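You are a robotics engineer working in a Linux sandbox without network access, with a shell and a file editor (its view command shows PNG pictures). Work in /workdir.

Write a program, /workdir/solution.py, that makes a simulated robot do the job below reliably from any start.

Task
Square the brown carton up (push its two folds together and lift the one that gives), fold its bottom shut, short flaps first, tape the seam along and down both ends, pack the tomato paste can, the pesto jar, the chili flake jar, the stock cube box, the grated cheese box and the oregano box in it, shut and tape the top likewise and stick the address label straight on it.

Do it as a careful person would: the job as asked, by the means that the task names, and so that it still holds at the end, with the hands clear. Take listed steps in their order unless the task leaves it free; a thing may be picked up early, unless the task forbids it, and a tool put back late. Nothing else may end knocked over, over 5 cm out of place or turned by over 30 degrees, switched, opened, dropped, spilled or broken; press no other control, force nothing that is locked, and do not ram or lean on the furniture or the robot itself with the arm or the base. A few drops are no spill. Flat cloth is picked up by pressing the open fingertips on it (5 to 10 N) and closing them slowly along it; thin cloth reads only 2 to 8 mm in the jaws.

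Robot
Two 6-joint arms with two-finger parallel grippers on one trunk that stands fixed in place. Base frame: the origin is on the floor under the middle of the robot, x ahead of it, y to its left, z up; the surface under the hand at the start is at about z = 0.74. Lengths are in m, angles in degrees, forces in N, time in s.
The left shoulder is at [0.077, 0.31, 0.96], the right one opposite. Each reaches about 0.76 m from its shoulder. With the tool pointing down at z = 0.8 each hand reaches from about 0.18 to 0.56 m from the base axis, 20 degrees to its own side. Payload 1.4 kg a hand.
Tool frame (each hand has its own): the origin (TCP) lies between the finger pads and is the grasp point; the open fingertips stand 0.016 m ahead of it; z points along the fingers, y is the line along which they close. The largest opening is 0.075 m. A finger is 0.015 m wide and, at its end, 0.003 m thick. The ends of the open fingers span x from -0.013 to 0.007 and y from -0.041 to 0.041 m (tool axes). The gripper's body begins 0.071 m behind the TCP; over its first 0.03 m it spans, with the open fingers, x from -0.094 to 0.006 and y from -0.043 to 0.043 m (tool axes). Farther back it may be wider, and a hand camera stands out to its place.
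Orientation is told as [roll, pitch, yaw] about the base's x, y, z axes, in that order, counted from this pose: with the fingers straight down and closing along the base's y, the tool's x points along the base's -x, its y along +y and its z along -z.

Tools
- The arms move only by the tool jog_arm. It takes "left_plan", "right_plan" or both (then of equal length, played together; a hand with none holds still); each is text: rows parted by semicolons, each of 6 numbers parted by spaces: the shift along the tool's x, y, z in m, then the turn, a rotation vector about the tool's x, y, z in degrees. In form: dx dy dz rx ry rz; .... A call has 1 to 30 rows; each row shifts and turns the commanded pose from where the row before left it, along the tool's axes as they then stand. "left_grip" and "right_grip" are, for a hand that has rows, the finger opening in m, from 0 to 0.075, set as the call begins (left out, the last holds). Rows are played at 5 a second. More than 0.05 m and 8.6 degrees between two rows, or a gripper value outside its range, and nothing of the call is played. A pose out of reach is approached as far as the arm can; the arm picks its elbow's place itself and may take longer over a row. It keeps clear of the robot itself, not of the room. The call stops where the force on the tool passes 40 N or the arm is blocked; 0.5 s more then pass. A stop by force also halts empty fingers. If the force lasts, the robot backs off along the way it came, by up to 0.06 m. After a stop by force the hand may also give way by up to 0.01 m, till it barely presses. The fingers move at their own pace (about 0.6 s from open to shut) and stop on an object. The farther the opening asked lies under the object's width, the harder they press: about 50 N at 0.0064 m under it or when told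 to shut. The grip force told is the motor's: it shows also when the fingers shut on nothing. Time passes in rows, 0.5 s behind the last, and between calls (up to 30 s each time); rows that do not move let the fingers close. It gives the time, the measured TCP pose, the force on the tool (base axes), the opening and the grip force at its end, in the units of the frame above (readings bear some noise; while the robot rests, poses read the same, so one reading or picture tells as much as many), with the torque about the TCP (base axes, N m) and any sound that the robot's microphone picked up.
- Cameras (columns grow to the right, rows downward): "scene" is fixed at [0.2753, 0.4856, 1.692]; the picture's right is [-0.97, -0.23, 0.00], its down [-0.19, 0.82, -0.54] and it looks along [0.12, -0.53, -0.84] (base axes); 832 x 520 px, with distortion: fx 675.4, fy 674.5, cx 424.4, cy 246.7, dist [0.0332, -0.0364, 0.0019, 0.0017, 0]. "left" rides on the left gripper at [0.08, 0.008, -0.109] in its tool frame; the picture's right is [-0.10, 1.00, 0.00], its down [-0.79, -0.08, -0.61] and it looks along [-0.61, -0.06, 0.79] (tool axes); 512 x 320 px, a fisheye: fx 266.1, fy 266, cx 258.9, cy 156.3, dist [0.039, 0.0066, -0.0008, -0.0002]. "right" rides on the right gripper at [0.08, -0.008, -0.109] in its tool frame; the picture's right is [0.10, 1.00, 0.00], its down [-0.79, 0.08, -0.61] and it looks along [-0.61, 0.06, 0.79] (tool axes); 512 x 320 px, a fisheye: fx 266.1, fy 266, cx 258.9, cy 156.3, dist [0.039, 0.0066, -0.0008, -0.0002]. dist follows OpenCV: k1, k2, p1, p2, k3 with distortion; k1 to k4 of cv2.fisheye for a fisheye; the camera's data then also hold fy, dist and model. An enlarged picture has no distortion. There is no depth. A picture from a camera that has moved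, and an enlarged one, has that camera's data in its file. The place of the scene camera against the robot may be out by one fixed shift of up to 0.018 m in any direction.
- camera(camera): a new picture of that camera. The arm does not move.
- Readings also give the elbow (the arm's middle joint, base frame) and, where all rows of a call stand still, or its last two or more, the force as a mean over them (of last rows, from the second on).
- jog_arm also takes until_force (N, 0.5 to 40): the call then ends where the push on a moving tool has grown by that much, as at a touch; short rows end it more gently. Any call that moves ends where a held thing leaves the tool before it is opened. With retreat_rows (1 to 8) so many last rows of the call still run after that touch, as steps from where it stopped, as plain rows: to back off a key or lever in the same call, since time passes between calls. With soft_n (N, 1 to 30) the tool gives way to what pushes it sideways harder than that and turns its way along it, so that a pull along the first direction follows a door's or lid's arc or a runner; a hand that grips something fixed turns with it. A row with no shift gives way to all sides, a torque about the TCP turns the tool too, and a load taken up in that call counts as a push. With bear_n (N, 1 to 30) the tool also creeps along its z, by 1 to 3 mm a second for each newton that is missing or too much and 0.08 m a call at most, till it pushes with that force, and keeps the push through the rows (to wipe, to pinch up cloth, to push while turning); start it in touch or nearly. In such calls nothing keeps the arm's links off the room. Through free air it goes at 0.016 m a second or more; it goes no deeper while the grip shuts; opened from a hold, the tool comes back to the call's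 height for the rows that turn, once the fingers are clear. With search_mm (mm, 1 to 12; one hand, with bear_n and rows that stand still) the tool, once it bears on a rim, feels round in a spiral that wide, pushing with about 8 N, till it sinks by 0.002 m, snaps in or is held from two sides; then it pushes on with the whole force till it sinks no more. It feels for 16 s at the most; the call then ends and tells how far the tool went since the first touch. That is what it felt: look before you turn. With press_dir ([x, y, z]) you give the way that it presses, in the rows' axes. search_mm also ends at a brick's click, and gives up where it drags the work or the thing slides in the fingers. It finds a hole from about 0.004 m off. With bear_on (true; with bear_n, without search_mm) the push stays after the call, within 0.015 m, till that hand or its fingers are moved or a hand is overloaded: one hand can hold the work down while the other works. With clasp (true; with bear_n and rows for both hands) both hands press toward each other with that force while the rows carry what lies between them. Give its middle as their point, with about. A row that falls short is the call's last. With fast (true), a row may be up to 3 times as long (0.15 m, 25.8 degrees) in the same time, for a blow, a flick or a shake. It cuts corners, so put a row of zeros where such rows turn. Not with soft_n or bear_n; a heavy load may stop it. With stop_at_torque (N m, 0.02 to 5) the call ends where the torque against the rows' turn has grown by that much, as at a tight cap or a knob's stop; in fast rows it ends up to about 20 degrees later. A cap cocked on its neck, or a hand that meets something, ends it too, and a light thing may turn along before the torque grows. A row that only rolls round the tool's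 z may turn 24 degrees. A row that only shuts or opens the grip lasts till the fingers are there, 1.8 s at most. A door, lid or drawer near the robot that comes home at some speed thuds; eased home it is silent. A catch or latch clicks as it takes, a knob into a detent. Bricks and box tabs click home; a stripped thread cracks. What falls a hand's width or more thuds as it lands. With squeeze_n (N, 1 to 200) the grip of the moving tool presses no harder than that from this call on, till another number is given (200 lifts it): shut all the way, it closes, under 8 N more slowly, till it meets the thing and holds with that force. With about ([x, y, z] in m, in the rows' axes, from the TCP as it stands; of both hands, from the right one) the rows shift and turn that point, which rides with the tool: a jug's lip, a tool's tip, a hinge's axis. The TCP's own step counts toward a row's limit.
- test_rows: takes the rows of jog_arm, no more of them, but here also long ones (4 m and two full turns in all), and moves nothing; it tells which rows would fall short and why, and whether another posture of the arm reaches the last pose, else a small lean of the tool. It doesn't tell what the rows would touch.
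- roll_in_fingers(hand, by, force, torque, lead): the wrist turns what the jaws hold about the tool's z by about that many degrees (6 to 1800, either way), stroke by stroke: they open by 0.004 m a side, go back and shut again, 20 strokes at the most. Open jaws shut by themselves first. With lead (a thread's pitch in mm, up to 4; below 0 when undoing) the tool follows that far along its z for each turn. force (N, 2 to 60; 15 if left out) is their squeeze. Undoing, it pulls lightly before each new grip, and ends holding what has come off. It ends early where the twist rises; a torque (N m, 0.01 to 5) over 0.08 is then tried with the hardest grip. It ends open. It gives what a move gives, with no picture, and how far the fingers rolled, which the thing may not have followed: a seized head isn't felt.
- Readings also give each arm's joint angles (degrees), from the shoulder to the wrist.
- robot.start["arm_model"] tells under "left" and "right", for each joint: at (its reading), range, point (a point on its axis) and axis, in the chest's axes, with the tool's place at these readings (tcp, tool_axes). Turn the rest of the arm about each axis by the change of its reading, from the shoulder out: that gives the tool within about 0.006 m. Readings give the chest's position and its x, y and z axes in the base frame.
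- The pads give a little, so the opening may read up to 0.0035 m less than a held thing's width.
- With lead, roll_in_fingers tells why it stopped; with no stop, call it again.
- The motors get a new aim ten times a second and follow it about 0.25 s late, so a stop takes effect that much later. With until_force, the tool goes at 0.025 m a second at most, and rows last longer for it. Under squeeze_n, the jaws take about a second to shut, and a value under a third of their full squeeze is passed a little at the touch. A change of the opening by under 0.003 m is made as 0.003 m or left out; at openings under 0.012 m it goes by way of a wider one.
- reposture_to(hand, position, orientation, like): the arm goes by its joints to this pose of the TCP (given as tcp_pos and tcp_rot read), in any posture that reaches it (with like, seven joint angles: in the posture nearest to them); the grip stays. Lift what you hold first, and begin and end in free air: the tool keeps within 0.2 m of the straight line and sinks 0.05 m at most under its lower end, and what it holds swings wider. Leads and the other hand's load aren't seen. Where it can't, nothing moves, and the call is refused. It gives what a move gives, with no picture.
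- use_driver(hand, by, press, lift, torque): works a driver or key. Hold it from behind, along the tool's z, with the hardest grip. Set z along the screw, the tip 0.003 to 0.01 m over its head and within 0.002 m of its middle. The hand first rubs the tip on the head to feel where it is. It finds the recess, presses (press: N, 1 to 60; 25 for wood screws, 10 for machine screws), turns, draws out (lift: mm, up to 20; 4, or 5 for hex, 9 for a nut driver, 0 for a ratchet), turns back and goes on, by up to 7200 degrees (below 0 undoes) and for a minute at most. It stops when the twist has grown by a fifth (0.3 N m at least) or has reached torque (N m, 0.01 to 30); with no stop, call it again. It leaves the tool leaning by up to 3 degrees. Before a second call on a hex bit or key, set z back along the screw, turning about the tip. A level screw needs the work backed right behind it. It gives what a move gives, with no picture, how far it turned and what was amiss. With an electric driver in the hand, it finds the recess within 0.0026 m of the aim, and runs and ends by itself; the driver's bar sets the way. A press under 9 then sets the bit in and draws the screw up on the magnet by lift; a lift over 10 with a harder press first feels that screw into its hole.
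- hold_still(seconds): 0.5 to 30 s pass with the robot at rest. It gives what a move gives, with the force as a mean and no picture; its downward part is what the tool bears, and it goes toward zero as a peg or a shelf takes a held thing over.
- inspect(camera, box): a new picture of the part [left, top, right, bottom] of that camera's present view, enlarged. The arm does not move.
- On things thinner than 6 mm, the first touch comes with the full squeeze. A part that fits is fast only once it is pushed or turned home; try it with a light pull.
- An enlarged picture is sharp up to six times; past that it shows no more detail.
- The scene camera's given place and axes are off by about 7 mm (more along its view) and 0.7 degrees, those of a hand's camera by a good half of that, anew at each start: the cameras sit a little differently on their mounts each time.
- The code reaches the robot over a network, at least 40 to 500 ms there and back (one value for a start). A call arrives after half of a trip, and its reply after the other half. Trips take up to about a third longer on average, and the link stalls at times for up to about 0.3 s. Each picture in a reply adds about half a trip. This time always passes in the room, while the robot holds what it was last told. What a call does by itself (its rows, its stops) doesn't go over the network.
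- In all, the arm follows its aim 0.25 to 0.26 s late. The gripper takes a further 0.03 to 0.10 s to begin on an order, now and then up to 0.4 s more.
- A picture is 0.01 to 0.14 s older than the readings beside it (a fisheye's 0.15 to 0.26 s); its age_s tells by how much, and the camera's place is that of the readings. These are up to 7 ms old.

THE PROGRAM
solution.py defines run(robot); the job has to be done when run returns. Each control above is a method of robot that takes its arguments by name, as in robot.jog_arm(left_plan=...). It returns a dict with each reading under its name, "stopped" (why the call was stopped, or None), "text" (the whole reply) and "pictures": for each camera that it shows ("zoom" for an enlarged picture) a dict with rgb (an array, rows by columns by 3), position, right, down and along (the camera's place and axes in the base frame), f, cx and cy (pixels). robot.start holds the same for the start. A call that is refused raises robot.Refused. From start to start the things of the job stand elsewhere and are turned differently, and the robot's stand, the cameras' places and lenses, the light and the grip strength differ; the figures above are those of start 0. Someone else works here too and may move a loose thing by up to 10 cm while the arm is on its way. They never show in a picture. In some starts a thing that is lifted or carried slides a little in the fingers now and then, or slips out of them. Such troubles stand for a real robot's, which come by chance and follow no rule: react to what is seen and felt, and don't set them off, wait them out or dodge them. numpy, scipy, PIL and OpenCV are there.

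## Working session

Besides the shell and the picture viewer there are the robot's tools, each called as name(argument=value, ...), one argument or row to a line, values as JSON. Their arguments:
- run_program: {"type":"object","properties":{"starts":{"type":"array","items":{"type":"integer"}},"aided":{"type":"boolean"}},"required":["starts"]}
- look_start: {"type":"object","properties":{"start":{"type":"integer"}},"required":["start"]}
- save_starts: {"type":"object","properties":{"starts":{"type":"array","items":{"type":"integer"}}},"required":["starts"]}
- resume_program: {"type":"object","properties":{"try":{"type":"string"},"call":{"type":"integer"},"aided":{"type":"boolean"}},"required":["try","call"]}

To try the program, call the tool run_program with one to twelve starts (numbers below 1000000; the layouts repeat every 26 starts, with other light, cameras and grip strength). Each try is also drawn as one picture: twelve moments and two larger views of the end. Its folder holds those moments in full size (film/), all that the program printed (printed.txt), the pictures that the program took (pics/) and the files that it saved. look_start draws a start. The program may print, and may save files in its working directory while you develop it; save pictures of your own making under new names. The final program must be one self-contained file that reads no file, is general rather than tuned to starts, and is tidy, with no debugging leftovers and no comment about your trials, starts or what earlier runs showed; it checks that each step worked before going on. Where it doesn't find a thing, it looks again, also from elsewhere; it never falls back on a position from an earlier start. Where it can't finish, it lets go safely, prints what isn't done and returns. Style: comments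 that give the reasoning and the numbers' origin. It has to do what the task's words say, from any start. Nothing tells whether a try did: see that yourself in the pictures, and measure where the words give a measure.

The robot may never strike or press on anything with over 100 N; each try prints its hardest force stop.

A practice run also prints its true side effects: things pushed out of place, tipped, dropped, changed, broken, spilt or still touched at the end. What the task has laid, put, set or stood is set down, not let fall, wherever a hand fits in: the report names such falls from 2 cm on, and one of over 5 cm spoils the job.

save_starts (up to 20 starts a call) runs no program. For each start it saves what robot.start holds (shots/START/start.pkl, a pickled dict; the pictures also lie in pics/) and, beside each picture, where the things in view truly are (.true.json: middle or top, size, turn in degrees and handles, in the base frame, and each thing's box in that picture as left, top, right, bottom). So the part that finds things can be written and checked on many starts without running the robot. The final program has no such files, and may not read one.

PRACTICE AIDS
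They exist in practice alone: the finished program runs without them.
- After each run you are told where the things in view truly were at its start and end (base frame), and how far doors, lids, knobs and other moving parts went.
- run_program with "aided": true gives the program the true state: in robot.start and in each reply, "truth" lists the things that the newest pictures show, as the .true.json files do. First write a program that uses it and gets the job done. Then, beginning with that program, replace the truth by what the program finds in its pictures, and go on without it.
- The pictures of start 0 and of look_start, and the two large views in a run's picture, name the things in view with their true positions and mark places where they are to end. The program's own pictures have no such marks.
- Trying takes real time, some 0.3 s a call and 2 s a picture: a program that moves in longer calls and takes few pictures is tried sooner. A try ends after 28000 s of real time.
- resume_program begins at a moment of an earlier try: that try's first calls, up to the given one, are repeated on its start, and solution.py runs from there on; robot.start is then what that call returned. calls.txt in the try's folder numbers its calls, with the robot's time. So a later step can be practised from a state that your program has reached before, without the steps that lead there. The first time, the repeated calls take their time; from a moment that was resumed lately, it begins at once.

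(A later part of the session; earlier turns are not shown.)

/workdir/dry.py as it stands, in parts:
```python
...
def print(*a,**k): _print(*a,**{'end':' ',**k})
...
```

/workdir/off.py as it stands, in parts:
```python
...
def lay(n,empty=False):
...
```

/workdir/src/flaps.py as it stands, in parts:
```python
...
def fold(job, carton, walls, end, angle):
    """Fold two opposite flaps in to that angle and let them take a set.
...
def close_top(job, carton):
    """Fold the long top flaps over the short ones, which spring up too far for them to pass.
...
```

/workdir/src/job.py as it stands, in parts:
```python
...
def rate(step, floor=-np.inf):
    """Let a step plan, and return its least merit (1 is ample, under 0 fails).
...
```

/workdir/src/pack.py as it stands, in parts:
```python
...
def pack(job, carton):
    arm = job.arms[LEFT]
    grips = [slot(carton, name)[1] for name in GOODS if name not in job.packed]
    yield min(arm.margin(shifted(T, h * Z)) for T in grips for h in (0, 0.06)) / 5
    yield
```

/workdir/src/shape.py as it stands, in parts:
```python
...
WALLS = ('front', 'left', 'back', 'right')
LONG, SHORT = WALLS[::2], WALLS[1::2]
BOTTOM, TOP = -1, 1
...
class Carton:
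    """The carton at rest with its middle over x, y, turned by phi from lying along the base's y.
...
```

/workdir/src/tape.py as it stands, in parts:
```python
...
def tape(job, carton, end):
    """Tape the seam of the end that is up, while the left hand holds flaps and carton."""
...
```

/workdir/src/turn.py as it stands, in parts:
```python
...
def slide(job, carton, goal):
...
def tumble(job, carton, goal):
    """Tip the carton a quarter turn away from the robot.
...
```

```bash
cd /workdir && cat src/tape.py && cat src/plan.py
```

```text
# The tape gun in its own frame, which is the tool's frame for a plain grip on the handle from above.
ROLLER, ROLLER_RADIUS, ROLL, ROLL_RADIUS = vec(0.189, 0.03, -0.006), 0.014, vec(0.085, -0.027, -0.006), 0.055
GUN = np.array([(x, 0, -0.006, 0.017) for x in np.arange(-0.085, 0.02, 0.015)]
               + [(*(ROLL + rot(Z, a) @ vec(0.03, 0, z)), 0.026) for a in range(0, 360, 36) for z in (-0.008, 0.008)]
               + [(x, y, z, r) for x, y, r in ((0.189, 0.03, 0.014), (0.165, 0.02, 0.014), (0.18, 0.0, 0.012))
                  for z in (-0.024, -0.006, 0.012)])
GUN_WEIGHT, GUN_MIDDLE, HANDLE = 4.5, vec(0.07, -0.015, -0.006), 0.022
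GUN_HEIGHT = BOARD_TOP + 0.023      # of that frame while the gun lies on its board


def gun_solids(F):
    """Handle, roll and head of the gun lying at F."""
    return {'gun handle': (F @ pose((-0.037, 0, -0.006)), vec(0.066, 0.012, 0.016)),
            'gun roll': (F @ pose(ROLL), vec(ROLL_RADIUS, 0, 0.029)),
            'gun head': (F @ pose((0.17, 0.012, -0.006)), vec(0.035, 0.033, 0.029))}


GUN_PARTS = tuple(gun_solids(np.eye(4)))


def least_tilt(arm, *frames):
    """The least lean of the hand along the handle with which it reaches the gun at these places."""
    for tilt in range(0, 46, 3):
        if min(arm.margin(shifted(F @ pose(NO_SHIFT, rot(Y, -tilt)), h * Z)) for F in frames for h in (0, 0.05)) > 3:
            return tilt
    raise Trouble('the tape gun lies out of reach')


def look_at_gun(job):
    points = apply(job.gun, [(x, y, -0.03) for x in (-0.1, -0.04, 0.02, 0.08, 0.12) for y in (-0.06, 0.01)])
    find_gun(job, job.look(RIGHT, points, 2, distance=0.26), job.gun[:2, 3] - 0.13, job.gun[:2, 3] + 0.13)


def take_gun(job, tilt):
    """Grip the handle from above, the hand leaning along it by `tilt`; returns the tool's pose in the gun's frame."""
    arm, grip = job.arms[RIGHT], pose(NO_SHIFT, rot(Y, -tilt))
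    T = job.gun @ grip
    job.travel({RIGHT: shifted(T, 0.075 * Z)}, {RIGHT: 0.06}, rest=2)
    if find([job.bot.picture(RIGHT)], GUN_TOPS[:1], job.gun[:2, 3] - 0.006, job.gun[:2, 3] + 0.006, [yaw_of(job.gun)])[0] < 0.25:
        raise Trouble('the tape gun has been moved')
    job.bot.steer({RIGHT: [Key(shifted(T, h * Z)) for h in (0.045, 0.02, 0.0)]})
    job.bot.move({RIGHT: [arm.goal]}, {RIGHT: 0.0}, rest=5, squeeze_n=200)
    if not arm.holds(HANDLE):
        job.bot.move({RIGHT: [arm.goal]}, {RIGHT: 0.06}, rest=4)
        raise Trouble('the fingers did not close on the handle of the tape gun')
    for name in GUN_PARTS:
        del job.things[name]
    arm.load, arm.weight = carried(GUN, inv(grip)), (GUN_WEIGHT, apply(inv(grip), GUN_MIDDLE))
    return grip


def lay_gun(job, F, grip):
    """Lower the gun from just over F and let go."""
    arm, T = job.arms[RIGHT], F @ grip
    job.bot.steer({RIGHT: [Key(shifted(T, h * Z)) for h in (0.015, 0.008, 0.003)]}, step=0.01)
    arm.weight = None
    job.bot.move({RIGHT: [T]}, step=0.004)
    job.bot.move({RIGHT: [T]}, {RIGHT: 0.06}, rest=4)
    arm.load, job.gun = None, F
    job.things.update(gun_solids(F))
    job.bot.move({RIGHT: [shifted(T, 0.075 * Z)]})


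def shift_gun(job, F):
    """Move the gun a little on its board."""
    start = job.gun
    grip = take_gun(job, least_tilt(job.arms[RIGHT], start, F))
    job.bot.move({RIGHT: [shifted(start @ grip, 0.015 * Z), shifted(F @ grip, 0.015 * Z)]}, step=0.01)
    lay_gun(job, F, grip)


def nearer_place(job):
    """The nearest place on its board where the hand can take the gun from straight above."""
    others = job.others('gun board', *GUN_PARTS) + job.carton.panels
    options = []
    for along, aside, turn in itertools.product(np.arange(0, 0.101, 0.01), (0, 0.01, 0.02), range(0, 26, 5)):
        F = turned(job.gun @ pose((along, -aside, 0)), Z, -turn, apply(job.gun, ROLL + (along, -aside, 0)))
        if min(job.arms[RIGHT].margin(shifted(F, h * Z)) for h in (0, 0.05)) > 5:
            options.append((along + aside + turn / 500 + 0.1 * crowding(carried(GUN, F), others), F))
    if not options:
        raise Trouble('the tape gun lies out of reach')
    return min(options, key=first)[1]


def roller_keys(carton):
    """The roller's way: up the right wall and onto the flaps, along the seam, down the left wall, and the cut.

    The gun is drawn handle first, at 10 to 105 degrees to the card: steeper, its blade touches, which is
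    what cuts the tape in the end.  Tape takes from about 4 N on.  A roller that pushes over an edge would
    drag the carton along, so it goes round the edges in the air.
    """
    u, ahead = carton.along, carton.across
    wall, top = HALF[0] + ROLLER_RADIUS, HALF[2] + ROLLER_RADIUS + 0.001

    def key(s, h, angle, force=0.0, normal=NO_FORCE):
        return key_at(carton.middle + s * u + h * Z, axes(ahead, x=-rot(ahead, angle) @ u), ROLLER, force * normal, normal)

    low = -0.006                    # 58 mm under the edge; a longer tail does not come off the roll in one piece
    up = [key(-wall - 0.02, low, 100), key(-wall, low, 100, 0, u), key(-wall, low, 100, 7, u)]
    up += [key(-wall, h, 100, 6, u) for h in (0.006, 0.02, 0.034, 0.046)]
    up += [key(-wall, 0.05, 100), key(0.003 - wall, top - 0.002, 100), key(0.012 - wall, top + 0.003, 100)]
    up += [key(s, top, angle, force, -Z) for s, angle, force in ((-0.116, 100, 0), (-0.115, 100, 5), (-0.098, 95, 9), (-0.08, 90, 10))]
    along = [key(s, top, np.interp(s, (-0.08, 0, 0.1), (90, 58, 32)), 10, -Z) for s in np.linspace(-0.06, 0.1, 8)]
    along += [key(0.106, top, 24, 8, -Z), key(0.11, top, 15, 5, -Z), key(0.117, top, 15), key(0.13, top + 0.002, 15),
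              key(wall + 0.005, top - 0.003, 15), key(wall + 0.008, 0.045, 15), key(wall + 0.006, 0.04, 15)]
    down = [key(wall, 0.04, 15, force, -u) for force in (0, 2, 4, 6)]
    down += [key(wall, h, 15, 6, -u) for h in np.arange(0.032, -0.02, -0.008)] + [key(wall, -0.016, 15, 2, -u)]
    cut = [key(wall, -0.016, a, 1, -u) for a in (24, 32, 38, 44, 50)] + [key(wall + 0.03, -0.01, 50), key(wall + 0.04, 0.06, 45)]
    return up, along, down, cut


def tape(job, carton, end):
    """Tape the seam of the end that is up, while the left hand holds flaps and carton."""
    bot, left, right = job.bot, job.arms[LEFT], job.arms[RIGHT]
    shut = carton.folded(WALLS, end, 90.0)
    up, along, down, cut = roller_keys(carton)
    probes = [up[0], up[2], up[6], up[-1], along[3], along[7], along[-1], down[3], down[-2], cut[4], cut[-1]]
    yield min(right.margin(key) for key in probes) / 8
    balls = [arm_balls(RIGHT, key.T, HANDLE, GUN) for key in probes]
    others = job.around(*GUN_PARTS)
    yield min(clearance(b, others) for b in balls) / 0.012
    top = carton.middle + HALF[2] * Z

    # The left hand first holds both long flaps down, a fingertip on each, till the tape has taken hold of them.
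    def straddle(pitch, twist):
        R = rot(Z, twist) @ axes(rot(carton.across, -pitch) @ -Z, y=carton.across)
        keys = [key_at(top + h * Z, R, vec(0.007, 0, 0.016), -f * Z) for h, f in ((0.07, 0), (0.04, 0), (0.02, 8), (0.001, 16))]
        own = arm_balls(LEFT, keys[-1].T, OPEN)
        return min(1.2, left.margin(keys[0]) / 10, left.margin(keys[-1]) / 10, clearance(own, others) / 0.02,
                   (min(apart(own, b) for b in balls[:4]) - 0.01) / 0.02), keys

    merit, hold = max((straddle(pitch, twist) for pitch in (35, 25, 45) for twist in (0, -15, 15, -30)), key=first)
    yield merit
    # Later it presses on the taped top, or the roller would push the carton away from the last wall.
    touch = Touch(top + 0.01 * carton.along, -Z, -12 * Z, shut.panels)
    touch.avoid = np.vstack(balls[6:9])
    (press,), merit = fingertip_keys(left, [touch], others)
    yield merit
    yield

    def draw():
        job.travel({LEFT: hold[0].T}, {LEFT: OPEN})
        bot.move({LEFT: hold[1:]}, step=0.01)
        job.carton = shut
        trace('spy', job)  #D
        grip = take_gun(job, 0)
        bot.move({RIGHT: [shifted(job.gun, 0.03 * Z), shifted(job.gun, 0.075 * Z)]}, step=0.01)
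        try:
            job.travel({RIGHT: up[0].T})
            bot.steer({RIGHT: up}, 0.6, 0.035, 0.008)
            trace('spy', job)  #D
            bot.move({LEFT: [eased(hold[-1]), eased(hold[-1], 0.05 * Z + 0.03 * carton.along)]})
            job.park(LEFT)
            bot.steer({RIGHT: along}, 0.6, 0.035, 0.008)
            trace('spy', job)  #D
            job.travel({LEFT: eased(press, 0.02 * Z).T}, {LEFT: 0.0})
            bot.move({LEFT: [eased(press, -0.003 * Z), press]}, step=0.008)
            bot.steer({RIGHT: down}, 0.6, 0.035, 0.008)
            trace('spy', job)  #D
            bot.move({LEFT: [eased(press), eased(press, 0.02 * Z)]})
            job.park(LEFT)
            bot.steer({RIGHT: cut}, 0.6, 0.035, 0.008)
        except Trouble as trouble:
            print('Backing off:', trouble)
            job.withdraw()
        job.travel({RIGHT: shifted(job.gun, 0.075 * Z)})
        bot.move({RIGHT: [shifted(job.gun, 0.03 * Z)]})
        lay_gun(job, job.gun, grip)
        yield

    job.expect(draw(), shut, carton)


class Touch:
    """One moment of a fingertip's push: where, which way, the force, and how the things stand then."""

    def __init__(self, point, push, force, boxes, turn=np.eye(3)):
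        self.point, self.push, self.force = np.asarray(point, float), unit(push), np.asarray(force, float)
        self.boxes, self.turn, self.avoid = boxes, turn, None


TIP_CORNERS = vec([0.007, 0.003, 0.016], [0.007, -0.003, 0.016], [-0.005, 0.003, 0.016], [-0.005, -0.003, 0.016])
# The corners of the rail plate, the back of the motor and the camera.
OUTERMOST = np.array([(x, y, -0.067, 0.013) for x in (-0.083, -0.005) for y in (-0.03, 0.03)] + [PALM[34], PALM[-1]])


def key_at(point, R, at, force=NO_FORCE, firm=NO_FORCE):
    return Key(pose(point - R @ at, R), force, at, firm)


def fingertip_keys(arm, touches, obstacles, follow=(0.0,), slant=(0, 90), near=0.012, firm=NO_FORCE):
    """Keys for the shut fingertips along the touches, and how good they are (1 is ample, under 0 fails).

    The hand may turn by a share (one of `follow`) of what the touched thing turns.  Of all orientations
    the one is taken that keeps farthest from joint limits, obstacles and the rest of the touched thing.
    """
    probes = [touches[i] for i in sorted(set(np.rint(np.linspace(0, len(touches) - 1, 6)).astype(int)))]
    turns = {(t, share): from_rotvec(share * rotvec(t.turn)) for t in touches for share in follow}

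    def keys(R, share, some):
        frames = [turns[t, share] @ R for t in some]
        at = TIP_CORNERS[np.argmax(TIP_CORNERS @ sum(F.T @ t.push for F, t in zip(frames, some)))]
        return [key_at(t.point, F, at, t.force, firm) for F, t in zip(frames, some)]

    def posture(T, touch):
        angle = np.degrees(np.arccos(np.minimum(T[..., :3, 2] @ touch.push, 1)))
        return np.min([joint_margin(inverse(arm.hand, T)) / 14, 1 + (angle - slant[0]) / 10, 1 + (slant[1] - angle) / 20], 0)

    def fit(balls, touch):
        """The hand has to fit in a cone that stands on the contact, with a fifth of the distance to spare."""
        away = np.linalg.norm(balls[:, :3] - touch.point, axis=1)
        spare = np.where(away > near, distances(balls, touch.boxes) / np.minimum(away + 1e-9, 0.1) / 0.2, 2)
        return np.minimum(spare, (distances(balls, obstacles) - 0.004) / 0.02)

    def merit(R, share, floor):
        worst = 2.0
        for key, touch in zip(keys(R, share, probes), probes):
            balls = arm.balls(key.T, 0.0)
            worst = min(worst, posture(key.T, touch), fit(balls[len(LINKS):], touch).min(),
                        clearance(balls[:len(LINKS)], touch.boxes + obstacles) / 0.03,
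                        2.0 if touch.avoid is None else (apart(balls, touch.avoid) - 0.012) / 0.02)
            if worst <= floor:
                return worst
            worst = min(worst, arm.margin(key) / 10)
        return worst

    # All orientations are first sifted at once by the joints and by the hand's outermost points.
    pool = ORIENTATIONS[ORIENTATIONS[:, :, 2] @ probes[len(probes) // 2].push > 0.1]
    shares = np.arange(len(pool)) % len(follow)
    bound = np.full(len(pool), 2.0)
    for touch in probes:
        live = np.nonzero(bound > -0.5)[0]
        R = np.array([turns[touch, share] for share in follow])[shares[live]] @ pool[live]
        T = poses(touch.point - R @ TIP, R)
        bound[live] = np.minimum(bound[live], posture(T, touch))
        T, live = T[bound[live] > -0.5], live[bound[live] > -0.5]
        places = (OUTERMOST[:, :3] @ T[:, :3, :3].transpose(0, 2, 1) + T[:, None, :3, 3]).reshape(-1, 3)
        balls = np.column_stack([places, np.tile(OUTERMOST[:, 3], len(live))])
        bound[live] = np.minimum(bound[live], fit(balls, touch).reshape(-1, len(OUTERMOST)).min(1))
    best = (-1.0, pool[0], follow[0])
    for i in np.argsort(-bound)[:400]:
        if bound[i] > best[0]:
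            best = max(best, (merit(pool[i], follow[shares[i]], best[0]), pool[i], follow[shares[i]]), key=first)
    rng = np.random.default_rng(0)
    for spread in np.linspace(9, 1.5, 70 if best[0] > -0.6 else 0):
        R = from_rotvec(rng.normal(size=3) * spread) @ best[1]
        best = max(best, (merit(R, best[2], best[0]), R, best[2]), key=first)
    return keys(*best[1:], touches), best[0]


def eased(key, shift=NO_FORCE):
    """The key without its force, and shifted."""
    return Key(shifted(key.T, shift), NO_FORCE, key.at)


def crowding(balls, solids):
    """Grows steeply as the balls near any of the solids: by 1 for each that they touch."""
    return np.exp(-np.maximum(gaps(balls, solids).min(1), -0.03) / 0.006).sum()


def strain(arm, T):
    """Likewise for the joint limits."""
    return 2 * math.exp(-max(arm.margin(T), -30) / 4)


def least(cost, limits):
    """The step within the limits (either way) that costs least."""
    limits = np.asarray(limits, float)
    return limits * minimize(lambda u: math.log(cost(u * limits) + 0.01 * (1 + u @ u)), np.zeros(len(limits)), method='L-BFGS-B',
                             bounds=[(-1, 1)] * len(limits), options={'maxiter': 8, 'eps': 0.02}).x


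def way_up(arm, T, gap, load, solids, rise):
    """Poses from T upward, 0.02 m apart, each swerving and turning a little to where there is most room."""
    way = [T]
    while way[-1][2, 3] < T[2, 3] + rise:
        def step(x):
            return pose(way[-1][:3, 3] + (x[0], x[1], 0.02), from_rotvec(x[2:]) @ way[-1][:3, :3])

        way.append(step(least(lambda x: crowding(arm_balls(arm.hand, step(x), gap, load), solids) + strain(arm, step(x)),
                              (0.01, 0.01, 6, 6, 6))))
    return way
```

```bash
cd /workdir && cat src/bot.py && cat dry.py && cat tmp/p1.py && cat par2.sh
```

```text
class Trouble(Exception):
    """A step did not work out; the message says what was seen or felt."""


STIFFNESS = vec(400, 400, 400, 12, 12, 12)      # N m per rad, command against reading
FLEX = vec(0, 0.05, 0.03, 0.5, 0.5, 0.3)        # degrees per N m, reading against the true joint
GIVE = np.degrees(1 / STIFFNESS) + FLEX
# What calibration may find: six joint offsets (degrees); shift (m) and turn (degrees) of the whole arm,
# counted at the fingertips in a middle posture, where the readings are best; the same of the camera
# on the hand.  Means and spreads come from pictures of things whose places were known.
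ERROR_MEAN = vec(0, 0.15, -0.2, 0.5, 0, 0, 0.002, 0.0014, 0.0044, 0, -0.4, 0, 0.0005, -0.002, 0.0015, -0.3, 0, 0)
ERROR_SPREAD = vec(0.5, 0.6, 0.6, 2.7, 1.5, 2.2, 0.002, 0.002, 0.0012, 0.3, 0.4, 0.1, 0.003, 0.003, 0.004, 0.35, 0.25, 0.25)
NO_FORCE = NO_SHIFT = np.zeros(3)


def small_pose(x):
    return pose(x[:3], from_rotvec(x[3:6]))


def read_pose(reply, hand):
    return pose(reply[hand + '_tcp_pos'], rpy_to_axes(reply[hand + '_tcp_rot']))


class Key:
    """A true tool pose, with the force the tool is to exert there at the point `at` (tool frame).

    Along `firm`, the normal of a surface that does not yield, that surface sets the place.
    """

    def __init__(self, T, force=NO_FORCE, at=TIP, firm=NO_FORCE):
        self.T, self.force, self.at, self.firm = T, np.asarray(force, float), np.asarray(at, float), firm

    def towards(self, other, s):
        """The way to another key, on which the point `at` goes straight."""
        R = blend(self.T, other.T, s)[:3, :3]
        point = (1 - s) * apply(self.T, other.at) + s * apply(other.T, other.at)
        return Key(pose(point - R @ other.at, R), self.force + s * (other.force - self.force), other.at)


class Arm:
    """Turns motor readings into true poses and wished poses into motor commands."""

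    def __init__(self, hand, start):
        self.hand, self.error = hand, ERROR_MEAN.copy()
        self.lens = View(start['pictures'][hand])
        self.lens.hide(carried(hand_balls(OPEN), read_pose(start, hand)))
        self.mount = inv(read_pose(start, hand)) @ self.lens.T
        self.q = self.aim = inverse(hand, read_pose(start, hand))
        self.gap = self.grip = OPEN
        self.load, self.weight = None, None     # what it holds: balls, and (newtons, place), tool frame
        self.goal = Key(self.tool())

    def shoulder(self, error):
        middle = pose((0.42, 0.28 * SIDE[self.hand], 0.88), DOWN)
        return pose(middle[:3, 3]) @ small_pose(error[6:12]) @ pose(-forward(self.hand, inverse(self.hand, middle) + error[:6])[:3, 3])

    def bent(self):
        """The readings plus what the links yield to their weight and to the load the motors hold."""
        return self.q + FLEX * (weight_torques(self.hand, self.q) + STIFFNESS * np.radians(self.q - self.aim))

    def tool(self, q=None, error=None):
        error = self.error if error is None else error
        return self.shoulder(error) @ forward(self.hand, (self.bent() if q is None else q) + error[:6])

    def camera(self, q=None, error=None):
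        error = self.error if error is None else error
        return self.tool(q, error) @ self.mount @ small_pose(error[12:])

    def command(self, key):
        """Motor angles for a key: the soft joints are aimed beyond it by what the forces bend them."""
        q = inverse(self.hand, inv(self.shoulder(self.error)) @ key.T)
        torque = jacobian(self.hand, q, apply(key.T, key.at))[:3].T @ key.force
        if self.weight:
            torque += self.weight[0] * jacobian(self.hand, q, apply(key.T, self.weight[1]))[2]
        return q - self.error[:6] - FLEX * weight_torques(self.hand, q) + GIVE * torque

    def margin(self, key):
        """Degrees left to the arm's limits; each 2 mm left to the robot's body count as one."""
        q = self.command(key if isinstance(key, Key) else Key(key))
        margin = joint_margin(q)
        return margin if margin < 0 else min(margin, 500 * body_room(arm_balls(self.hand, forward(self.hand, q), 0.04)) + 1)

    def miss(self, key=None):
        """Where the tool's point is, counted from where the key wants it."""
        key = key or self.goal
        return apply(self.tool(), key.at) - apply(key.T, key.at)

    def holds(self, width):
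        """Whether the fingers stand on something that wide; the pads give by up to 3.5 mm."""
        return -0.005 < self.gap - width < 0.003

    def balls(self, T=None, gap=None):
        return arm_balls(self.hand, self.goal.T if T is None else T, self.gap if gap is None else gap, self.load)


class Bot:
    """Both arms: moves given as true poses, and pictures with their true cameras."""

    def __init__(self, robot):
        self.robot, self.reply = robot, robot.start
        self.arms = {h: Arm(h, robot.start) for h in HANDS}

    def call(self, name, **arguments):
        reply = getattr(self.robot, name)(**arguments)
        if 'left_tcp_pos' in reply:
            self.reply = reply
            for hand, arm in self.arms.items():
                arm.q, arm.gap = inverse(hand, read_pose(reply, hand)), reply[hand + '_finger_gap']
        return reply

    def picture(self, camera, reply=None):
        view = View((reply or self.call('camera', camera=camera))['pictures'][camera])
        view.hand = camera if camera in HANDS else None
        if view.hand:
            view.q = self.arms[camera].bent()
            view.T = self.arms[camera].camera()
        view.hide(np.vstack([arm.balls(arm.tool()) for arm in self.arms.values()]))
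        return view

    def play(self, aims, grips=None, **options):
        """Send motor angles, one set a row; raises Trouble if the arms are stopped."""
        for hand, grip in (grips or {}).items():
            self.arms[hand].grip = grip
            options[hand + '_grip'] = grip
        for first in range(0, max(map(len, aims.values())), 30):
            for hand, rows in aims.items():
                poses = [forward(hand, q) for q in [self.arms[hand].aim] + rows[first:first + 30]]
                steps = [inv(a) @ b for a, b in zip(poses, poses[1:])]
                options[hand + '_plan'] = ';'.join('%.6f %.6f %.6f %.4f %.4f %.4f' % (*D[:3, 3], *rotvec(D[:3, :3]))
                                                   for D in steps)
            reply = self.call('jog_arm', **options)
            stopped = reply['stopped'] or next((name for name in reply if 'out of reach' in name), None)
            for hand, rows in aims.items():
                self.arms[hand].aim = rows[first:first + 30][-1]
            if stopped:
                self.regain(*aims)
                raise Trouble(stopped)

    def regain(self, *hands):
        """After a stop the robot's command is no longer known; set it anew to where the arm stands."""
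        for hand in hands:
            arm, reading = self.arms[hand], self.reply
            arm.aim = arm.q
            try:
                self.call('reposture_to', hand=hand, position=reading[hand + '_tcp_pos'],
                          orientation=reading[hand + '_tcp_rot'], like=reading[hand + '_joint angles'])
            except self.robot.Refused:
                pass
            arm.goal = Key(arm.tool())

    def follow(self, aims, grips=None, step=0.045, turn=8.0, rest=0, **options):
        """Go through motor angles by the joints, in as many rows as step (m) and turn (degrees) ask."""
        count = max(map(len, aims.values()))
        ways = {h: [self.arms[h].aim] + q + [q[-1]] * (count - len(q)) for h, q in aims.items()}
        rows = {h: [] for h in ways}
        for i in range(count):
            n = 1
            while True:
                parts = {h: np.linspace(w[i], w[i + 1], n + 1) for h, w in ways.items()}
                worst = max(stride(forward(h, a), forward(h, b), step, turn)
                            for h, p in parts.items() for a, b in zip(p, p[1:]))
                if worst <= 1:
                    break
                n = max(n + 1, int(n * worst))
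            for h in rows:
                rows[h] += list(parts[h][1:])
        self.play({h: r + r[-1:] * rest for h, r in rows.items()}, grips, **options)

    def move(self, paths, grips=None, step=0.02, turn=6.0, rest=0, **options):
        """Go straight from key to key, both hands in step."""
        count = max(map(len, paths.values()))
        keys = {h: [self.arms[h].goal] + [k if isinstance(k, Key) else Key(k) for k in p + p[-1:] * (count - len(p))]
                for h, p in paths.items()}
        aims = {h: [] for h in keys}
        for i in range(count):
            n = math.ceil(max(max(stride(k[i].T, k[i + 1].T, step, turn),
                                  np.linalg.norm(k[i + 1].force - k[i].force) / 4, 1) for k in keys.values()) - 1e-6)
            for h, k in keys.items():
                for j in range(n):
                    key = k[i].towards(k[i + 1], (j + 1) / n)
                    if self.arms[h].margin(key) < 0.2:
                        raise Trouble('the %s hand cannot reach %s' % (h, np.round(key.T[:3, 3], 2)))
                    aims[h].append(self.arms[h].command(key))
        for h, k in keys.items():
            self.arms[h].goal = k[-1]
        self.follow(aims, grips, rest=rest, **options)

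    def steer(self, paths, gain=0.8, limit=0.025, step=0.02):
        """Go key by key, and aim each beyond its place by what the ones before were missed.

        A newton more than reckoned bends a wrist by up to 5 mm at the fingertip; this takes it out again.
        """
        trims = {h: np.zeros(3) for h in paths}
        for keys in zip(*paths.values()):
            self.move({h: [Key(shifted(k.T, trims[h]), k.force, k.at)] for h, k in zip(paths, keys)}, step=step)
            for hand, key in zip(paths, keys):
                miss = self.arms[hand].miss(key)
                if np.linalg.norm(miss) > 0.032:
                    raise Trouble('the %s hand is held up at %s' % (hand, np.round(apply(key.T, key.at), 2)))
                trim = trims[hand] - gain * miss
                trim -= key.firm * (key.firm @ trim)
                trims[hand] = trim * min(1.0, limit / (np.linalg.norm(trim) + 1e-9))
            trace('steer', self, paths, keys)  #D

    def travel(self, goals, obstacles, grips=None, room=0.025, rest=0):
        """Go by the joints to far poses, round the obstacles and the other arm."""
        ways = {h: self.route(h, T, obstacles, room, (grips or {}).get(h)) for h, T in goals.items()}
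        if len(goals) == 2 and not (all(ways.values()) and self.pass_each_other(ways)):
            for hand in sorted(goals, key=lambda h: ways[h] is None):
                self.travel({hand: goals[hand]}, obstacles, grips and {h: grips[h] for h in grips if h == hand}, room, rest)
            return
        for hand, way in ways.items():
            if way is None:
                raise Trouble('no free way for the %s hand to %s' % (hand, np.round(goals[hand][:3, 3], 2)))
        for hand, T in goals.items():
            self.arms[hand].goal = Key(T)
        self.follow({h: [self.arms[h].command(Key(T)) for T in w[1:]] for h, w in ways.items()}, grips, rest=rest)

    def pass_each_other(self, ways):
        count = max(map(len, ways.values()))
        padded = {h: w + w[-1:] * (count - len(w)) for h, w in ways.items()}
        for i in range(count - 1):
            legs = [[self.arms[h].balls(T) for T in joint_leg(h, w[i], w[i + 1], 12)] for h, w in padded.items()]
            if min(apart(a, b) for a, b in zip(*legs)) < 0.02:
                return False
        return True

    def route(self, hand, goal, obstacles, room, grip=None):
        """Poses to pass through, or None.  Near its ends a way may be as tight as those ends are."""
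        arm, other = self.arms[hand], self.arms[OTHER[hand]].balls()
        start, gap = arm.goal.T, max(arm.gap, grip or 0)
        if arm.margin(goal) < 0.5:
            return None

        def free(T):
            balls = arm.balls(T, gap)
            return min(clearance(balls, obstacles), apart(balls, other) - 0.01, body_room(balls) + 0.015)

        ends = [(T[:3, 3], free(T)) for T in (start, goal)]

        def is_open(T):
            return free(T) >= min([room] + [c - 0.002 + 0.1 * np.linalg.norm(T[:3, 3] - p) for p, c in ends])

        def open_leg(A, B):
            leg = joint_leg(hand, A, B)
            return all(map(is_open, leg[len(leg) // 2::-1][::4] + leg))

        # Two trees of ways grow from the ends till they can be joined: at first each climbs to where there is
        # most room, then they branch by chance, mostly upward and towards an easy posture.
        rng, trees = np.random.default_rng(0), ([[start]], [[goal]])
        for attempt in range(2000):
            near, far = trees[attempt % 2], trees[1 - attempt % 2]
            if attempt:
                if 8 < attempt < 25:
                    way = max(near, key=len)
                    T = way_up(arm, way[-1], gap, arm.load, obstacles, 0.01)[-1]
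                else:
                    way = max((near[i] for i in rng.integers(len(near), size=2)), key=lambda w: w[-1][2, 3] - 0.01 * len(w))
                    T, size = way[-1], rng.choice((0.35, 1.0))
                    shift = rng.normal(size=3) * 0.04 + rng.uniform(0, 0.15) * Z - rng.uniform(0, 0.04) * T[:3, 2]
                    R = blend(T, parked(hand), size * rng.uniform(0, 0.5))[:3, :3]
                    T = pose(T[:3, 3] + size * shift, from_rotvec(rng.normal(size=3) * 10 * size) @ R)
                if arm.margin(T) < 3 or not is_open(T) or not open_leg(way[-1], T):
                    continue
                near.append(way + [T])
            here = inverse(hand, near[-1][-1])
            for way in sorted(far, key=lambda w: np.abs(inverse(hand, w[-1]) - here).max() - 300 * w[-1][2, 3])[:2] + far[:1]:
                if open_leg(near[-1][-1], way[-1]):
                    way = (near[-1] + way[::-1])[::1 - 2 * (attempt % 2)]
                    for i in range(len(way) - 2, 0, -1):
                        if open_leg(way[i - 1], way[i + 1]):
                            del way[i]
                    return way
        return None

    def wait(self, seconds):
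        self.call('hold_still', seconds=seconds)


def parked(hand):
    return pose([0.3, 0.42 * SIDE[hand], 1.06], rot(Z, 10 * SIDE[hand]) @ rot(Y, -30) @ DOWN)


def stride(A, B, step, turn):
    """How many rows of that size lie between two poses."""
    D = inv(A) @ B
    return max(np.linalg.norm(D[:3, 3]) / step, np.linalg.norm(rotvec(D[:3, :3])) / turn)


def joint_leg(hand, A, B, count=None):
    qa, qb = inverse(hand, A), inverse(hand, B)
    count = count or int(max(np.abs(qb - qa) / vec(2.5, 2.5, 2.5, 4, 4, 8))) + 2
    return [forward(hand, q) for q in np.linspace(qa, qb, count)]
# dry run header: the real steps, routes and reach checks, with no robot and all sensing taken as fine
import re
_src=open('/workdir/off.py').read()
SENSED=['the fingertips met no carton','a fingertip has missed its fold','neither fold gives','the carton has slipped','the fingers have missed']
def _open(f):
    s=open(f).read()
    for m in SENSED: s=re.sub(r"raise Trouble\('%s.*"%m,'pass',s)
    return s
exec(_src.replace("compile(open(f'/workdir/src/{_f}.py').read()","compile(_open(f'/workdir/src/{_f}.py')"))
def _follow(self,aims,grips=None,*a,**k):
    for h,g in (grips or {}).items(): self.arms[h].grip=self.arms[h].gap=g
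    for h,q in aims.items(): self.arms[h].aim=q[-1]
    self.n=getattr(self,'n',0)+1
Bot.follow=_follow; Bot.wait=lambda s,t:None; Bot.picture=lambda s,*a:None
_tool=Arm.tool
Arm.tool=lambda self,q=None,error=None: self.goal.T if q is None and hasattr(self,'goal') else _tool(self,q,error)
Arm.holds=lambda s,w:True
def fit_carton(views,guess,*a): return 0.9,guess
NOTE={'slide','tumble'}
def trace(what,job,*a):
    if what=='note' and (a[0] in NOTE or len(a)==3 and isinstance(a[2],float) and np.shape(a[1])==(3,)):
        print(*['(%d,%d,%d)'%tuple(np.rint(x*[100,100,1])) if isinstance(x,np.ndarray) else '%.2f'%x if isinstance(x,float) else x[:5] for x in (a[0],a[-2],a[-1])],end='; ')
_print=print
def print(*a,**k): _print(*a,**{'end':' ',**k})
def dry(steps,layouts=None):
    for n in (layouts or [int(a) for a in sys.argv[2:]] or LAY)[int(sys.argv[1])::2]:
        job=lay(n); t0=time.time(); print(n)
        for h,arm in job.arms.items(): arm.goal=Key(parked(h))
        try: steps(job)
        except Trouble as t: print('TROUBLE',t)
        print('%.0fs'%(time.time()-t0),end='\n',flush=True)
exec(open('/workdir/dry.py').read())
def steps(job):
    square_up(job); turn_to(job,1,[(0.42,-0.09,12)])
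dry(steps)
#!/bin/bash
export OMP_NUM_THREADS=1; cd /workdir; f=$1; shift
python3 $f 0 "$@" > tmp/a.txt 2>&1 & python3 $f 1 "$@" > tmp/b.txt 2>&1; wait; cat tmp/a.txt tmp/b.txt | sort -n -s -k1,1
```

```bash
cd /workdir && cat exp/dev2.py && cat src/shape.py | sed -n 1,153p
```

```text
# ---------------- dev helpers ----------------
import pickle, builtins, time, sys, json, traceback
np.set_printoptions(precision=3,suppress=True,linewidth=200)
def print(*a,**k):
    with open('out.txt','a') as f: builtins.print(*a,file=f,**k)
def mm(v,k=1000): return ','.join('%d'%round(x*k) for x in v)
_call=Bot.call
def _logged(self,name,**k):
    r=_call(self,name,**k); self.n=getattr(self,'n',0)+1
    if not hasattr(self,'truth'): self.truth={t['name']:t for t in self.robot.start.get('truth',[])}
    if 'truth' in r: self.now={t['name']:t for t in r['truth']}; self.truth.update(self.now)
    for a in r:
        if 'reach' in a or 'short' in a: print('   !',self.n,a,r[a])
        elif ('sound' in a or 'heard' in a) and 'rip' not in str(r[a]): print('<%d %s>'%(self.n,str(r[a])[:24]),end='')
    if r.get('stopped'): print('   STOP',self.n,r['stopped'])
    return r
Bot.call=_logged
def true_state(job,near):
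    """True carton (aided runs) as a Carton, tilt off that rest, from the newest truth."""
    T=getattr(job.bot,'now',{}); sh=near.shear; flaps=dict(near.flaps); names=[]
    if 'brown carton back wall' in T: sh=180-T['brown carton back wall']['now']
    for n in ('left wall','right wall'):
        if 'brown carton '+n in T: sh=T['brown carton '+n]['now']
    for w in WALLS:
        names.append('brown carton'+('' if w=='front' else ' %s wall'%w))
        for e,n in ((-1,'bottom'),(1,'top')):
            names.append('brown carton %s %s flap'%(w,n))
            if names[-1] in T and 'now' in T[names[-1]]: flaps[w,e]=T[names[-1]]['now']
    if sum(n in T for n in names)<3: return None
    def res(x):
        P=carton_panels(near.T@small_pose(x*[1,1,1,100,100,100]),sh,flaps)
        return np.concatenate([p[0][:3,3]-T[n]['centre'] for n,p in zip(names,P) if n in T]+[x*1e-3])
    F=near.T@small_pose(least_squares(res,np.zeros(6)).x*[1,1,1,100,100,100])
    C=Carton((*F[:2,3],math.degrees(math.atan2(-F[0,0],F[1,0]))),near.turns,sh,flaps)
    return C,np.linalg.norm(rotvec(F[:3,:3]@C.T[:3,:3].T))
def state(C): return 'k%d %s,%.0f sh%.0f '%(C.turns,mm(C.place[:2]),C.place[2],C.shear)+'/'.join(','.join('%.0f'%C.angle(w,e) for w in WALLS) for e in (BOTTOM,TOP))
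def exerted(arm,at=None):
    at=arm.goal.at if at is None else at
    J=jacobian(arm.hand,arm.q,apply(forward(arm.hand,arm.q),at))[:3]; w=vec(.1,.1,.1,1,1,1)
    tau=STIFFNESS*np.radians(arm.aim-arm.q)
    if arm.weight: tau=tau-arm.weight[0]*jacobian(arm.hand,arm.q,apply(forward(arm.hand,arm.q),arm.weight[1]))[2]
    return np.linalg.lstsq(J.T*w[:,None],tau*w,rcond=None)[0]
VERBOSE=set()
def short(a):
    if isinstance(a,float): return '%.3g'%a
    if isinstance(a,dict): return '{'+' '.join(short(v) for v in a.values())+'}'
    if isinstance(a,(list,tuple,np.ndarray)): return '('+','.join(short(v) for v in a)+')'
    return str(a)
def keep_views(job,views,tag):
    pickle.dump(([{a:b for a,b in v.__dict__.items() if a!='smooth'} for v in views],getattr(job.bot,'now',None)),open('views_%04d_%s.pkl'%(job.bot.n,tag),'wb'))
def trace(what,job,*a):
    n=job.n if what=='steer' else job.bot.n
    if what=='steer' and 'steer' in VERBOSE: print(' '.join(mm(job.arms[h].miss(k))+'F'+mm(exerted(job.arms[h]),1) for h,k in zip(*a)),end=' | ')
    if what=='note': print(n,*map(short,a))
    if what=='found':
        name,score,T=a; t=job.bot.truth.get({'label':'address label','gun board':'packing board'}.get(name,name))
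        print('[%s %d%s]'%(name.split()[0],100*score,' e'+mm(T[:2,3]-t['centre'][:2]) if t else ''),end='')
    if what=='carton':
        fits,views=a; C=max(fits,key=first)[1]; keep_views(job,views,'carton'); t=true_state(job,C)
        print(n,'LOOK',mm([f[0] for f in fits],100),state(C),'| true '+state(t[0])+' t%.0f'%t[1] if t else '')
    if what=='spy' and 'spy' in VERBOSE:
        t=true_state(job,job.carton); print(n,'  spy',state(t[0])+' t%.0f'%t[1] if t else '',' '.join(mm(r.miss()) for r in job.arms.values()))
class _P(pickle.Pickler):
    def persistent_id(self,o): return 'C:'+o.__name__ if isinstance(o,type) and globals().get(o.__name__) is o and o.__module__==Job.__module__ else None
class _U(pickle.Unpickler):
    def persistent_load(self,p): return globals()[p[2:]]
def save(job,name):
    r,rep=job.bot.robot,job.bot.reply; job.bot.robot=None; job.bot.reply={k:v for k,v in rep.items() if k!='pictures'}
    with open('ck_%s.pkl'%name,'wb') as f: _P(f).dump(job)
    job.bot.robot,job.bot.reply=r,rep; print('== %s call %d t %.0f cpu %.0f'%(name,job.bot.n,rep['t'],time.process_time()))
def load(robot,run,name):
    job=_U(open(f'/workdir/runs/{run}/ck_{name}.pkl','rb')).load(); job.bot.robot=robot; JOB[0]=job
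    return job
def guarded(f):
    def run(robot):
        try: f(robot)
        except Exception: print('FAILED',traceback.format_exc()[-700:])
    return run
def split_calls(when,rows=2,spy=True):
    """From now on, calls for which when(n) holds are sent a few rows at a time, with the readings printed."""
    play=Bot.play
    def parts(self,aims,grips=None,**o):
        if not when(self): return play(self,aims,grips,**o)
        for i in range(0,max(map(len,aims.values())),rows):
            play(self,{h:q[i:i+rows] for h,q in aims.items()},grips,**o)
            s=' '.join('%s %s F%s R%s'%(h[0],mm(apply(self.arms[h].tool(),self.arms[h].goal.at)),mm(exerted(self.arms[h]),1),mm(self.reply[h+'_wrist_force'],1)) for h in aims)
            t=spy and true_state(JOB[0],JOB[0].carton)
            print('   ',i,s,state(t[0])[:22]+' t%.0f'%t[1] if t else '')
    Bot.play=parts
JOB=[None]


# The carton, between its creases: length, width, height, flap length, board thickness.
LENGTH, WIDTH, HEIGHT, FLAP, BOARD = 0.24, 0.17, 0.101, 0.085, 0.0035
TABLE = 0.74
HALF = vec(LENGTH / 2 + BOARD, WIDTH / 2 + BOARD, HEIGHT / 2 + BOARD / 2)     # of the shut carton, outside
WALLS = ('front', 'left', 'back', 'right')
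LONG, SHORT = WALLS[::2], WALLS[1::2]
BOTTOM, TOP = -1, 1
FLAPS = [(wall, end) for wall in WALLS for end in (BOTTOM, TOP)]
FLAT = 2.3                          # degrees the flat carton's walls stand open by themselves
CORNERS = np.array(list(itertools.product((-1, 1), repeat=3)))


def carton_panels(T, shear=90.0, flaps=None):
    """The twelve panels as (pose, half sizes).

    T is the carton's middle: x along it to the left wall, y from the front wall to the
    back wall, z from the bottom to the top.  flaps maps (wall, -1 bottom or +1 top) to degrees folded in.
    """
    a = math.radians(shear)
    lean = WIDTH * vec(-math.cos(a), math.sin(a), 0)
    left, right = (LENGTH * X - lean) / 2, (-LENGTH * X - lean) / 2
    panels = []
    for wall, p, q in zip(WALLS, (right, left, left + lean, right + lean), (left, left + lean, right + lean, right)):
        span = np.linalg.norm(q - p)
        along = (q - p) / span
        inward = np.cross(Z, along)
        middle = (p + q) / 2 - inward * BOARD / 2
        half_height = HEIGHT / 2 - (BOARD if wall in ('left', 'right') else 0)
        panels.append((T @ pose(middle, np.column_stack([along, inward, Z])), vec(span / 2, BOARD / 2, half_height)))
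        for end in (-1, 1):
            b = math.radians((flaps or {}).get((wall, end), 0.0))
            out = end * Z * math.cos(b) + inward * math.sin(b)
            frame = pose(middle + end * half_height * Z + out * FLAP / 2,
                         np.column_stack([along, np.cross(out, along), out]))
            panels.append((T @ frame, vec(span / 2 - 0.003, BOARD / 2, FLAP / 2)))
    return panels


class Carton:
    """The carton at rest with its middle over x, y, turned by phi from lying along the base's y.

    turns counts quarter turns away from the robot: 0 on its front wall with the bottom towards the robot,
    1 bottom up on its open top flaps, 2 on its back wall, 3 on its shut bottom.
    """

    def __init__(self, place, turns=0, shear=FLAT, flaps=None):
        self.place, self.turns, self.shear, self.flaps = vec(*place), turns % 4, shear, flaps or {}
        self.limp = self.angle('left', BOTTOM) < 45         # nothing keeps it from shearing yet
        self.across, self.along, _ = rot(Z, place[2]).T
        lying = BOARD + WIDTH / 2 * math.sin(math.radians(shear))
        self.middle = vec(*place[:2], TABLE + (lying, HEIGHT / 2 + FLAP, lying, HALF[2])[self.turns])
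        self.T = pose(self.middle, rot(Z, place[2]) @ rot(Y, 90 * turns) @ np.column_stack([Y, Z, X]))

    def panels(self):
        return carton_panels(self.T, self.shear, self.flaps)

    def corners(self):
        return np.vstack([apply(F, half * CORNERS) for F, half in self.panels])

    def at(self, place, turns=0):
        return Carton(place, self.turns + turns, self.shear, self.flaps)

    def sheared(self, shear):
        return Carton(self.place, self.turns, shear, self.flaps)

    def folded(self, walls, end, angle):
        return Carton(self.place, self.turns, self.shear, {**self.flaps, **{(wall, end): angle for wall in walls}})

    def flap(self, wall, end):
        return self.panels[3 * WALLS.index(wall) + (3 + end) // 2]

    def angle(self, wall, end):
        return self.flaps.get((wall, end), 0.0)


def ray_hits(origin, rays, boxes):
    """Distance along each ray to the first box (infinite where it meets none)."""
    nearest = np.full(len(rays), np.inf)
    for T, half in boxes:
        o = (origin - T[:3, 3]) @ T[:3, :3]
        d = rays @ T[:3, :3]
        d = np.where(np.abs(d) < 1e-9, 1e-9, d)
        t0, t1 = (-half - o) / d, (half - o) / d
        enter, leave = np.minimum(t0, t1).max(1), np.maximum(t0, t1).min(1)
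        nearest = np.where((enter < leave) & (enter > 0), np.minimum(nearest, enter), nearest)
    return nearest


def outline(view, camera, boxes, spacing=0.008):
    """Points of the boxes' outline in a view: box numbers, places in those boxes, pixels, outward normals."""
    owner, local, step = [], [], []
    for i, (_, half) in enumerate(boxes):
        for k in range(3):
            count = int(2 * half[k] / spacing)
            for s1, s2 in ((1, 1), (1, -1), (-1, 1), (-1, -1)) if count else ():
                p = np.tile(half * np.roll([0, s1, s2], k), (count, 1))
                p[:, k] = half[k] * ((np.arange(count) + 0.5) * 2 / count - 1)
                owner += [i] * count
                local.append(p)
                step.append(np.tile(np.eye(3)[k] * 1e-3, (count, 1)))
    owner, local, step = np.array(owner), np.vstack(local), np.vstack(step)
    world = placed(boxes, owner, local)
    pixels = view.project(world, camera)
    tangent = view.project(placed(boxes, owner, local + step), camera) - pixels
    keep = view.visible(pixels) & (np.linalg.norm(tangent, axis=1) > 0.1)
    owner, local, pixels, tangent = owner[keep], local[keep], pixels[keep], tangent[keep]
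    normals = unit(tangent[:, ::-1] * [1, -1])

    def covered(offset):
        return np.isfinite(ray_hits(camera[:3, 3], view.rays(pixels + offset * normals, camera), boxes))

    # Slots a few pixels wide show nothing of the background, so the outside must be clear for some way.
    ahead, behind = covered(0.15), covered(-0.15)
    keep = (ahead != behind) & ~np.where(ahead, covered(-5), covered(5))
    normals = np.where(ahead[:, None], -normals, normals)
    return owner[keep], local[keep], pixels[keep], normals[keep]


def placed(boxes, owner, local):
    frames = np.array([T for T, _ in boxes])[owner]
    return np.einsum('nij,nj->ni', frames[:, :3, :3], local) + frames[:, :3, 3]


def ring(half, spacing):
    """Points round the top of a solid, in its own frame, and their outward directions."""
    if half[1] == 0:
        out = np.array([rot(Z, a)[:, 0] for a in np.arange(0, 360, math.degrees(spacing / half[0]))])
        return out * half[0] + half[2] * Z, out
    points, out = [], []
    for normal, along in ((X, Y), (-X, Y), (Y, X), (-Y, X)):
        steps = np.arange(spacing - along @ half, along @ half - spacing / 2, spacing)
        points += [(normal + Z) * half + s * along for s in steps]
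        out += [normal] * len(steps)
    return np.array(points), np.array(out)


def rims(view, camera, solids):
    """Like outline, for the edges round the solids' tops."""
    rings = [ring(half, 0.004) for _, half in solids]
    owner = np.concatenate([np.full(len(points), i) for i, (points, _) in enumerate(rings)])
    local, out = (np.vstack(parts) for parts in zip(*rings))
    pixels = view.project(placed(solids, owner, local), camera)
    tangent = view.project(placed(solids, owner, local + 1e-3 * np.cross(Z, out)), camera) - pixels
    keep = view.visible(pixels)
    return owner[keep], local[keep], pixels[keep], unit(tangent[keep, ::-1] * [1, -1])


def yaw_of(T):
    return math.degrees(math.atan2(T[1, 0], T[0, 0]))
```

```bash
cd /workdir && cat > tmp/p2.py <<'E'
exec(open('/workdir/off.py').read())
job=lay(7,True); job.gun=np.eye(4)
b0={}; b1={(w,BOTTOM):88.0 for w in SHORT}; b2={**b1,**{(w,BOTTOM):54.0 for w in LONG}}; b3={(w,BOTTOM):90.0 for w in WALLS}
t1={**b3,**{(w,TOP):64.0 for w in SHORT}}; t2={**b3,**{(w,TOP):92.0 for w in SHORT},**{(w,TOP):54.0 for w in LONG}}
S={'bshort':lambda p:fold(job,Carton(p,1,90,b0),SHORT,BOTTOM,147),
'blong':lambda p:fold(job,Carton(p,1,90,b1),LONG,BOTTOM,90),
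'btape':lambda p:tape(job,Carton(p,1,90,b2),BOTTOM),
'T2':lambda p:tumble(job,Carton(p,1,90,b3),Carton((0.5,p[1],max(p[2]-12,0) if p[2]>0 else p[2]),2,90,b3)),
'pack':lambda p:pack(job,Carton(p,3,90,b3)),
'tshort':lambda p:fold(job,Carton(p,3,90,b3),SHORT,TOP,107),
'close':lambda p:close_top(job,Carton(p,3,90,t1)),
'ttape':lambda p:tape(job,Carton(p,3,90,t2),TOP),
'clasp1':lambda p:slide(job,Carton(p,1,90,b2),Carton(p,1,90,b2)),
'clasp3':lambda p:slide(job,Carton(p,3,90,t1),Carton(p,3,90,t1))}
names=(sys.argv[2:] or list(S))[int(sys.argv[1])::2]
def ch(m): return '-' if m<=0 else str(min(9,int(m*10)))
for n in names:
    t=time.time(); out=[]
    for y in (-0.18,-0.12,-0.06,0,0.06):
        out.append('%5.2f '%y+' '.join(''.join(ch(rate(S[n]((x,y,phi)),0)) for x in (0.38,0.42,0.46,0.5,0.54)) for phi in (-20,-10,0,10,20,30,40)))
    print(n,'%.0fs'%(time.time()-t),'phi -20..40; x .38..54\n'+'\n'.join(out),flush=True)
E
export OMP_NUM_THREADS=1; (python3 tmp/p2.py 0 > tmp/a.txt 2>&1 & python3 tmp/p2.py 1 > tmp/b.txt 2>&1; wait); cat tmp/a.txt tmp/b.txt
```

```text
bshort 312s phi -20..40; x .38..54
-0.18 4430- 4441- 2323- 2221- ----- ----- -----
-0.12 5554- 44442 34433 44443 221-- ----- -----
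-0.06 55541 55544 44443 44444 3333- 22--- -----
 0.00 55431 55554 44444 44444 33332 432-- -----
 0.06 44421 44552 44444 44443 44333 442-- 1----
btape 25s phi -20..40; x .38..54
-0.18 ----- 6---- 50--- 04--- 95--- -5--- -----
-0.12 ----- 1---- 995-- -39-- 0-11- -992- --92-
-0.06 ----- ----- ----- -680- ---62 -2115 --796
 0.00 ----- ----- ----- ----- ---0- ----1 --033
 0.06 ----- ----- ----- ----- ----- ----- -----
pack 1s phi -20..40; x .38..54
-0.18 ----- ----- ----- ----- ----- ----- -----
-0.12 ----- ----- ----- ----- ----- ----- -----
-0.06 3---- ----- ----- ----- ----- ----- -----
 0.00 99--- 99--- 97--- 92--- 9---- 9---- 9----
 0.06 999-- 999-- 999-- 998-- 993-- 99--- 99---
close 120s phi -20..40; x .38..54
-0.18 ----- ----- 40--- 851-- 6662- 54441 44442
-0.12 ----- ----- 53--- 973-- 88650 66665 54444
-0.06 ----- ----- -1--- 764-- 99742 88774 66554
 0.00 ----- ----- ----- 1430- 99843 99885 77762
 0.06 ----- ----- ----- --10- 57552 99985 9885-
clasp1 46s phi -20..40; x .38..54
-0.18 99999 99999 99999 99999 99999 99999 99999
-0.12 99999 99999 99999 99999 99999 99999 99999
-0.06 99999 99999 99999 99999 99999 99999 99999
 0.00 99999 99999 99999 99999 99999 99999 99999
 0.06 99999 99999 99999 99999 99999 99999 99999
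blong 196s phi -20..40; x .38..54
-0.18 211-- ----- ----- 30--- 530-- 8561- 88871
-0.12 521-- 10--- ----- 32--- 632-- 85630 97775
-0.06 521-- 20--- 1---- 41--- 8520- 76541 99775
 0.00 6220- 41--- 1---- 51--- 9620- 96641 99866
 0.06 6421- 310-- 0---- 51--- 8620- 96631 99854
T2 57s phi -20..40; x .38..54
-0.18 99999 99999 99999 99999 99999 99999 99999
-0.12 99999 99999 99999 99999 99999 99999 99999
-0.06 99999 99999 99999 99999 99999 99999 99999
 0.00 99999 99999 99999 99999 99999 99999 99999
 0.06 99999 99999 99999 99999 99999 99999 99999
tshort 165s phi -20..40; x .38..54
-0.18 99998 99999 99999 99999 99985 99842 763--
-0.12 99999 99999 99999 99999 99997 99973 9772-
-0.06 99999 99999 99999 99999 99999 99894 9982-
 0.00 99999 99999 99999 99999 99999 99994 9983-
 0.06 99999 99999 99999 99999 99999 99993 9972-
ttape 4s phi -20..40; x .38..54
-0.18 ----- ----- -95-- ----- ----- ----- -----
-0.12 ----- ----- -49-- --090 ----4 ----- -----
-0.06 ----- ----- ----- --2-- ----9 ----- -----
 0.00 ----- ----- ----- ----- ----- ----- -----
 0.06 ----- ----- ----- ----- ----- ----- -----
clasp3 49s phi -20..40; x .38..54
-0.18 99999 99999 99999 99999 99999 99999 99999
-0.12 99999 99999 99999 99999 99999 99999 99999
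-0.06 99999 99999 99999 99999 99999 99999 99999
 0.00 99999 99999 99999 99999 99999 99999 99999
 0.06 99999 99999 99999 99999 99999 99999 99999
```

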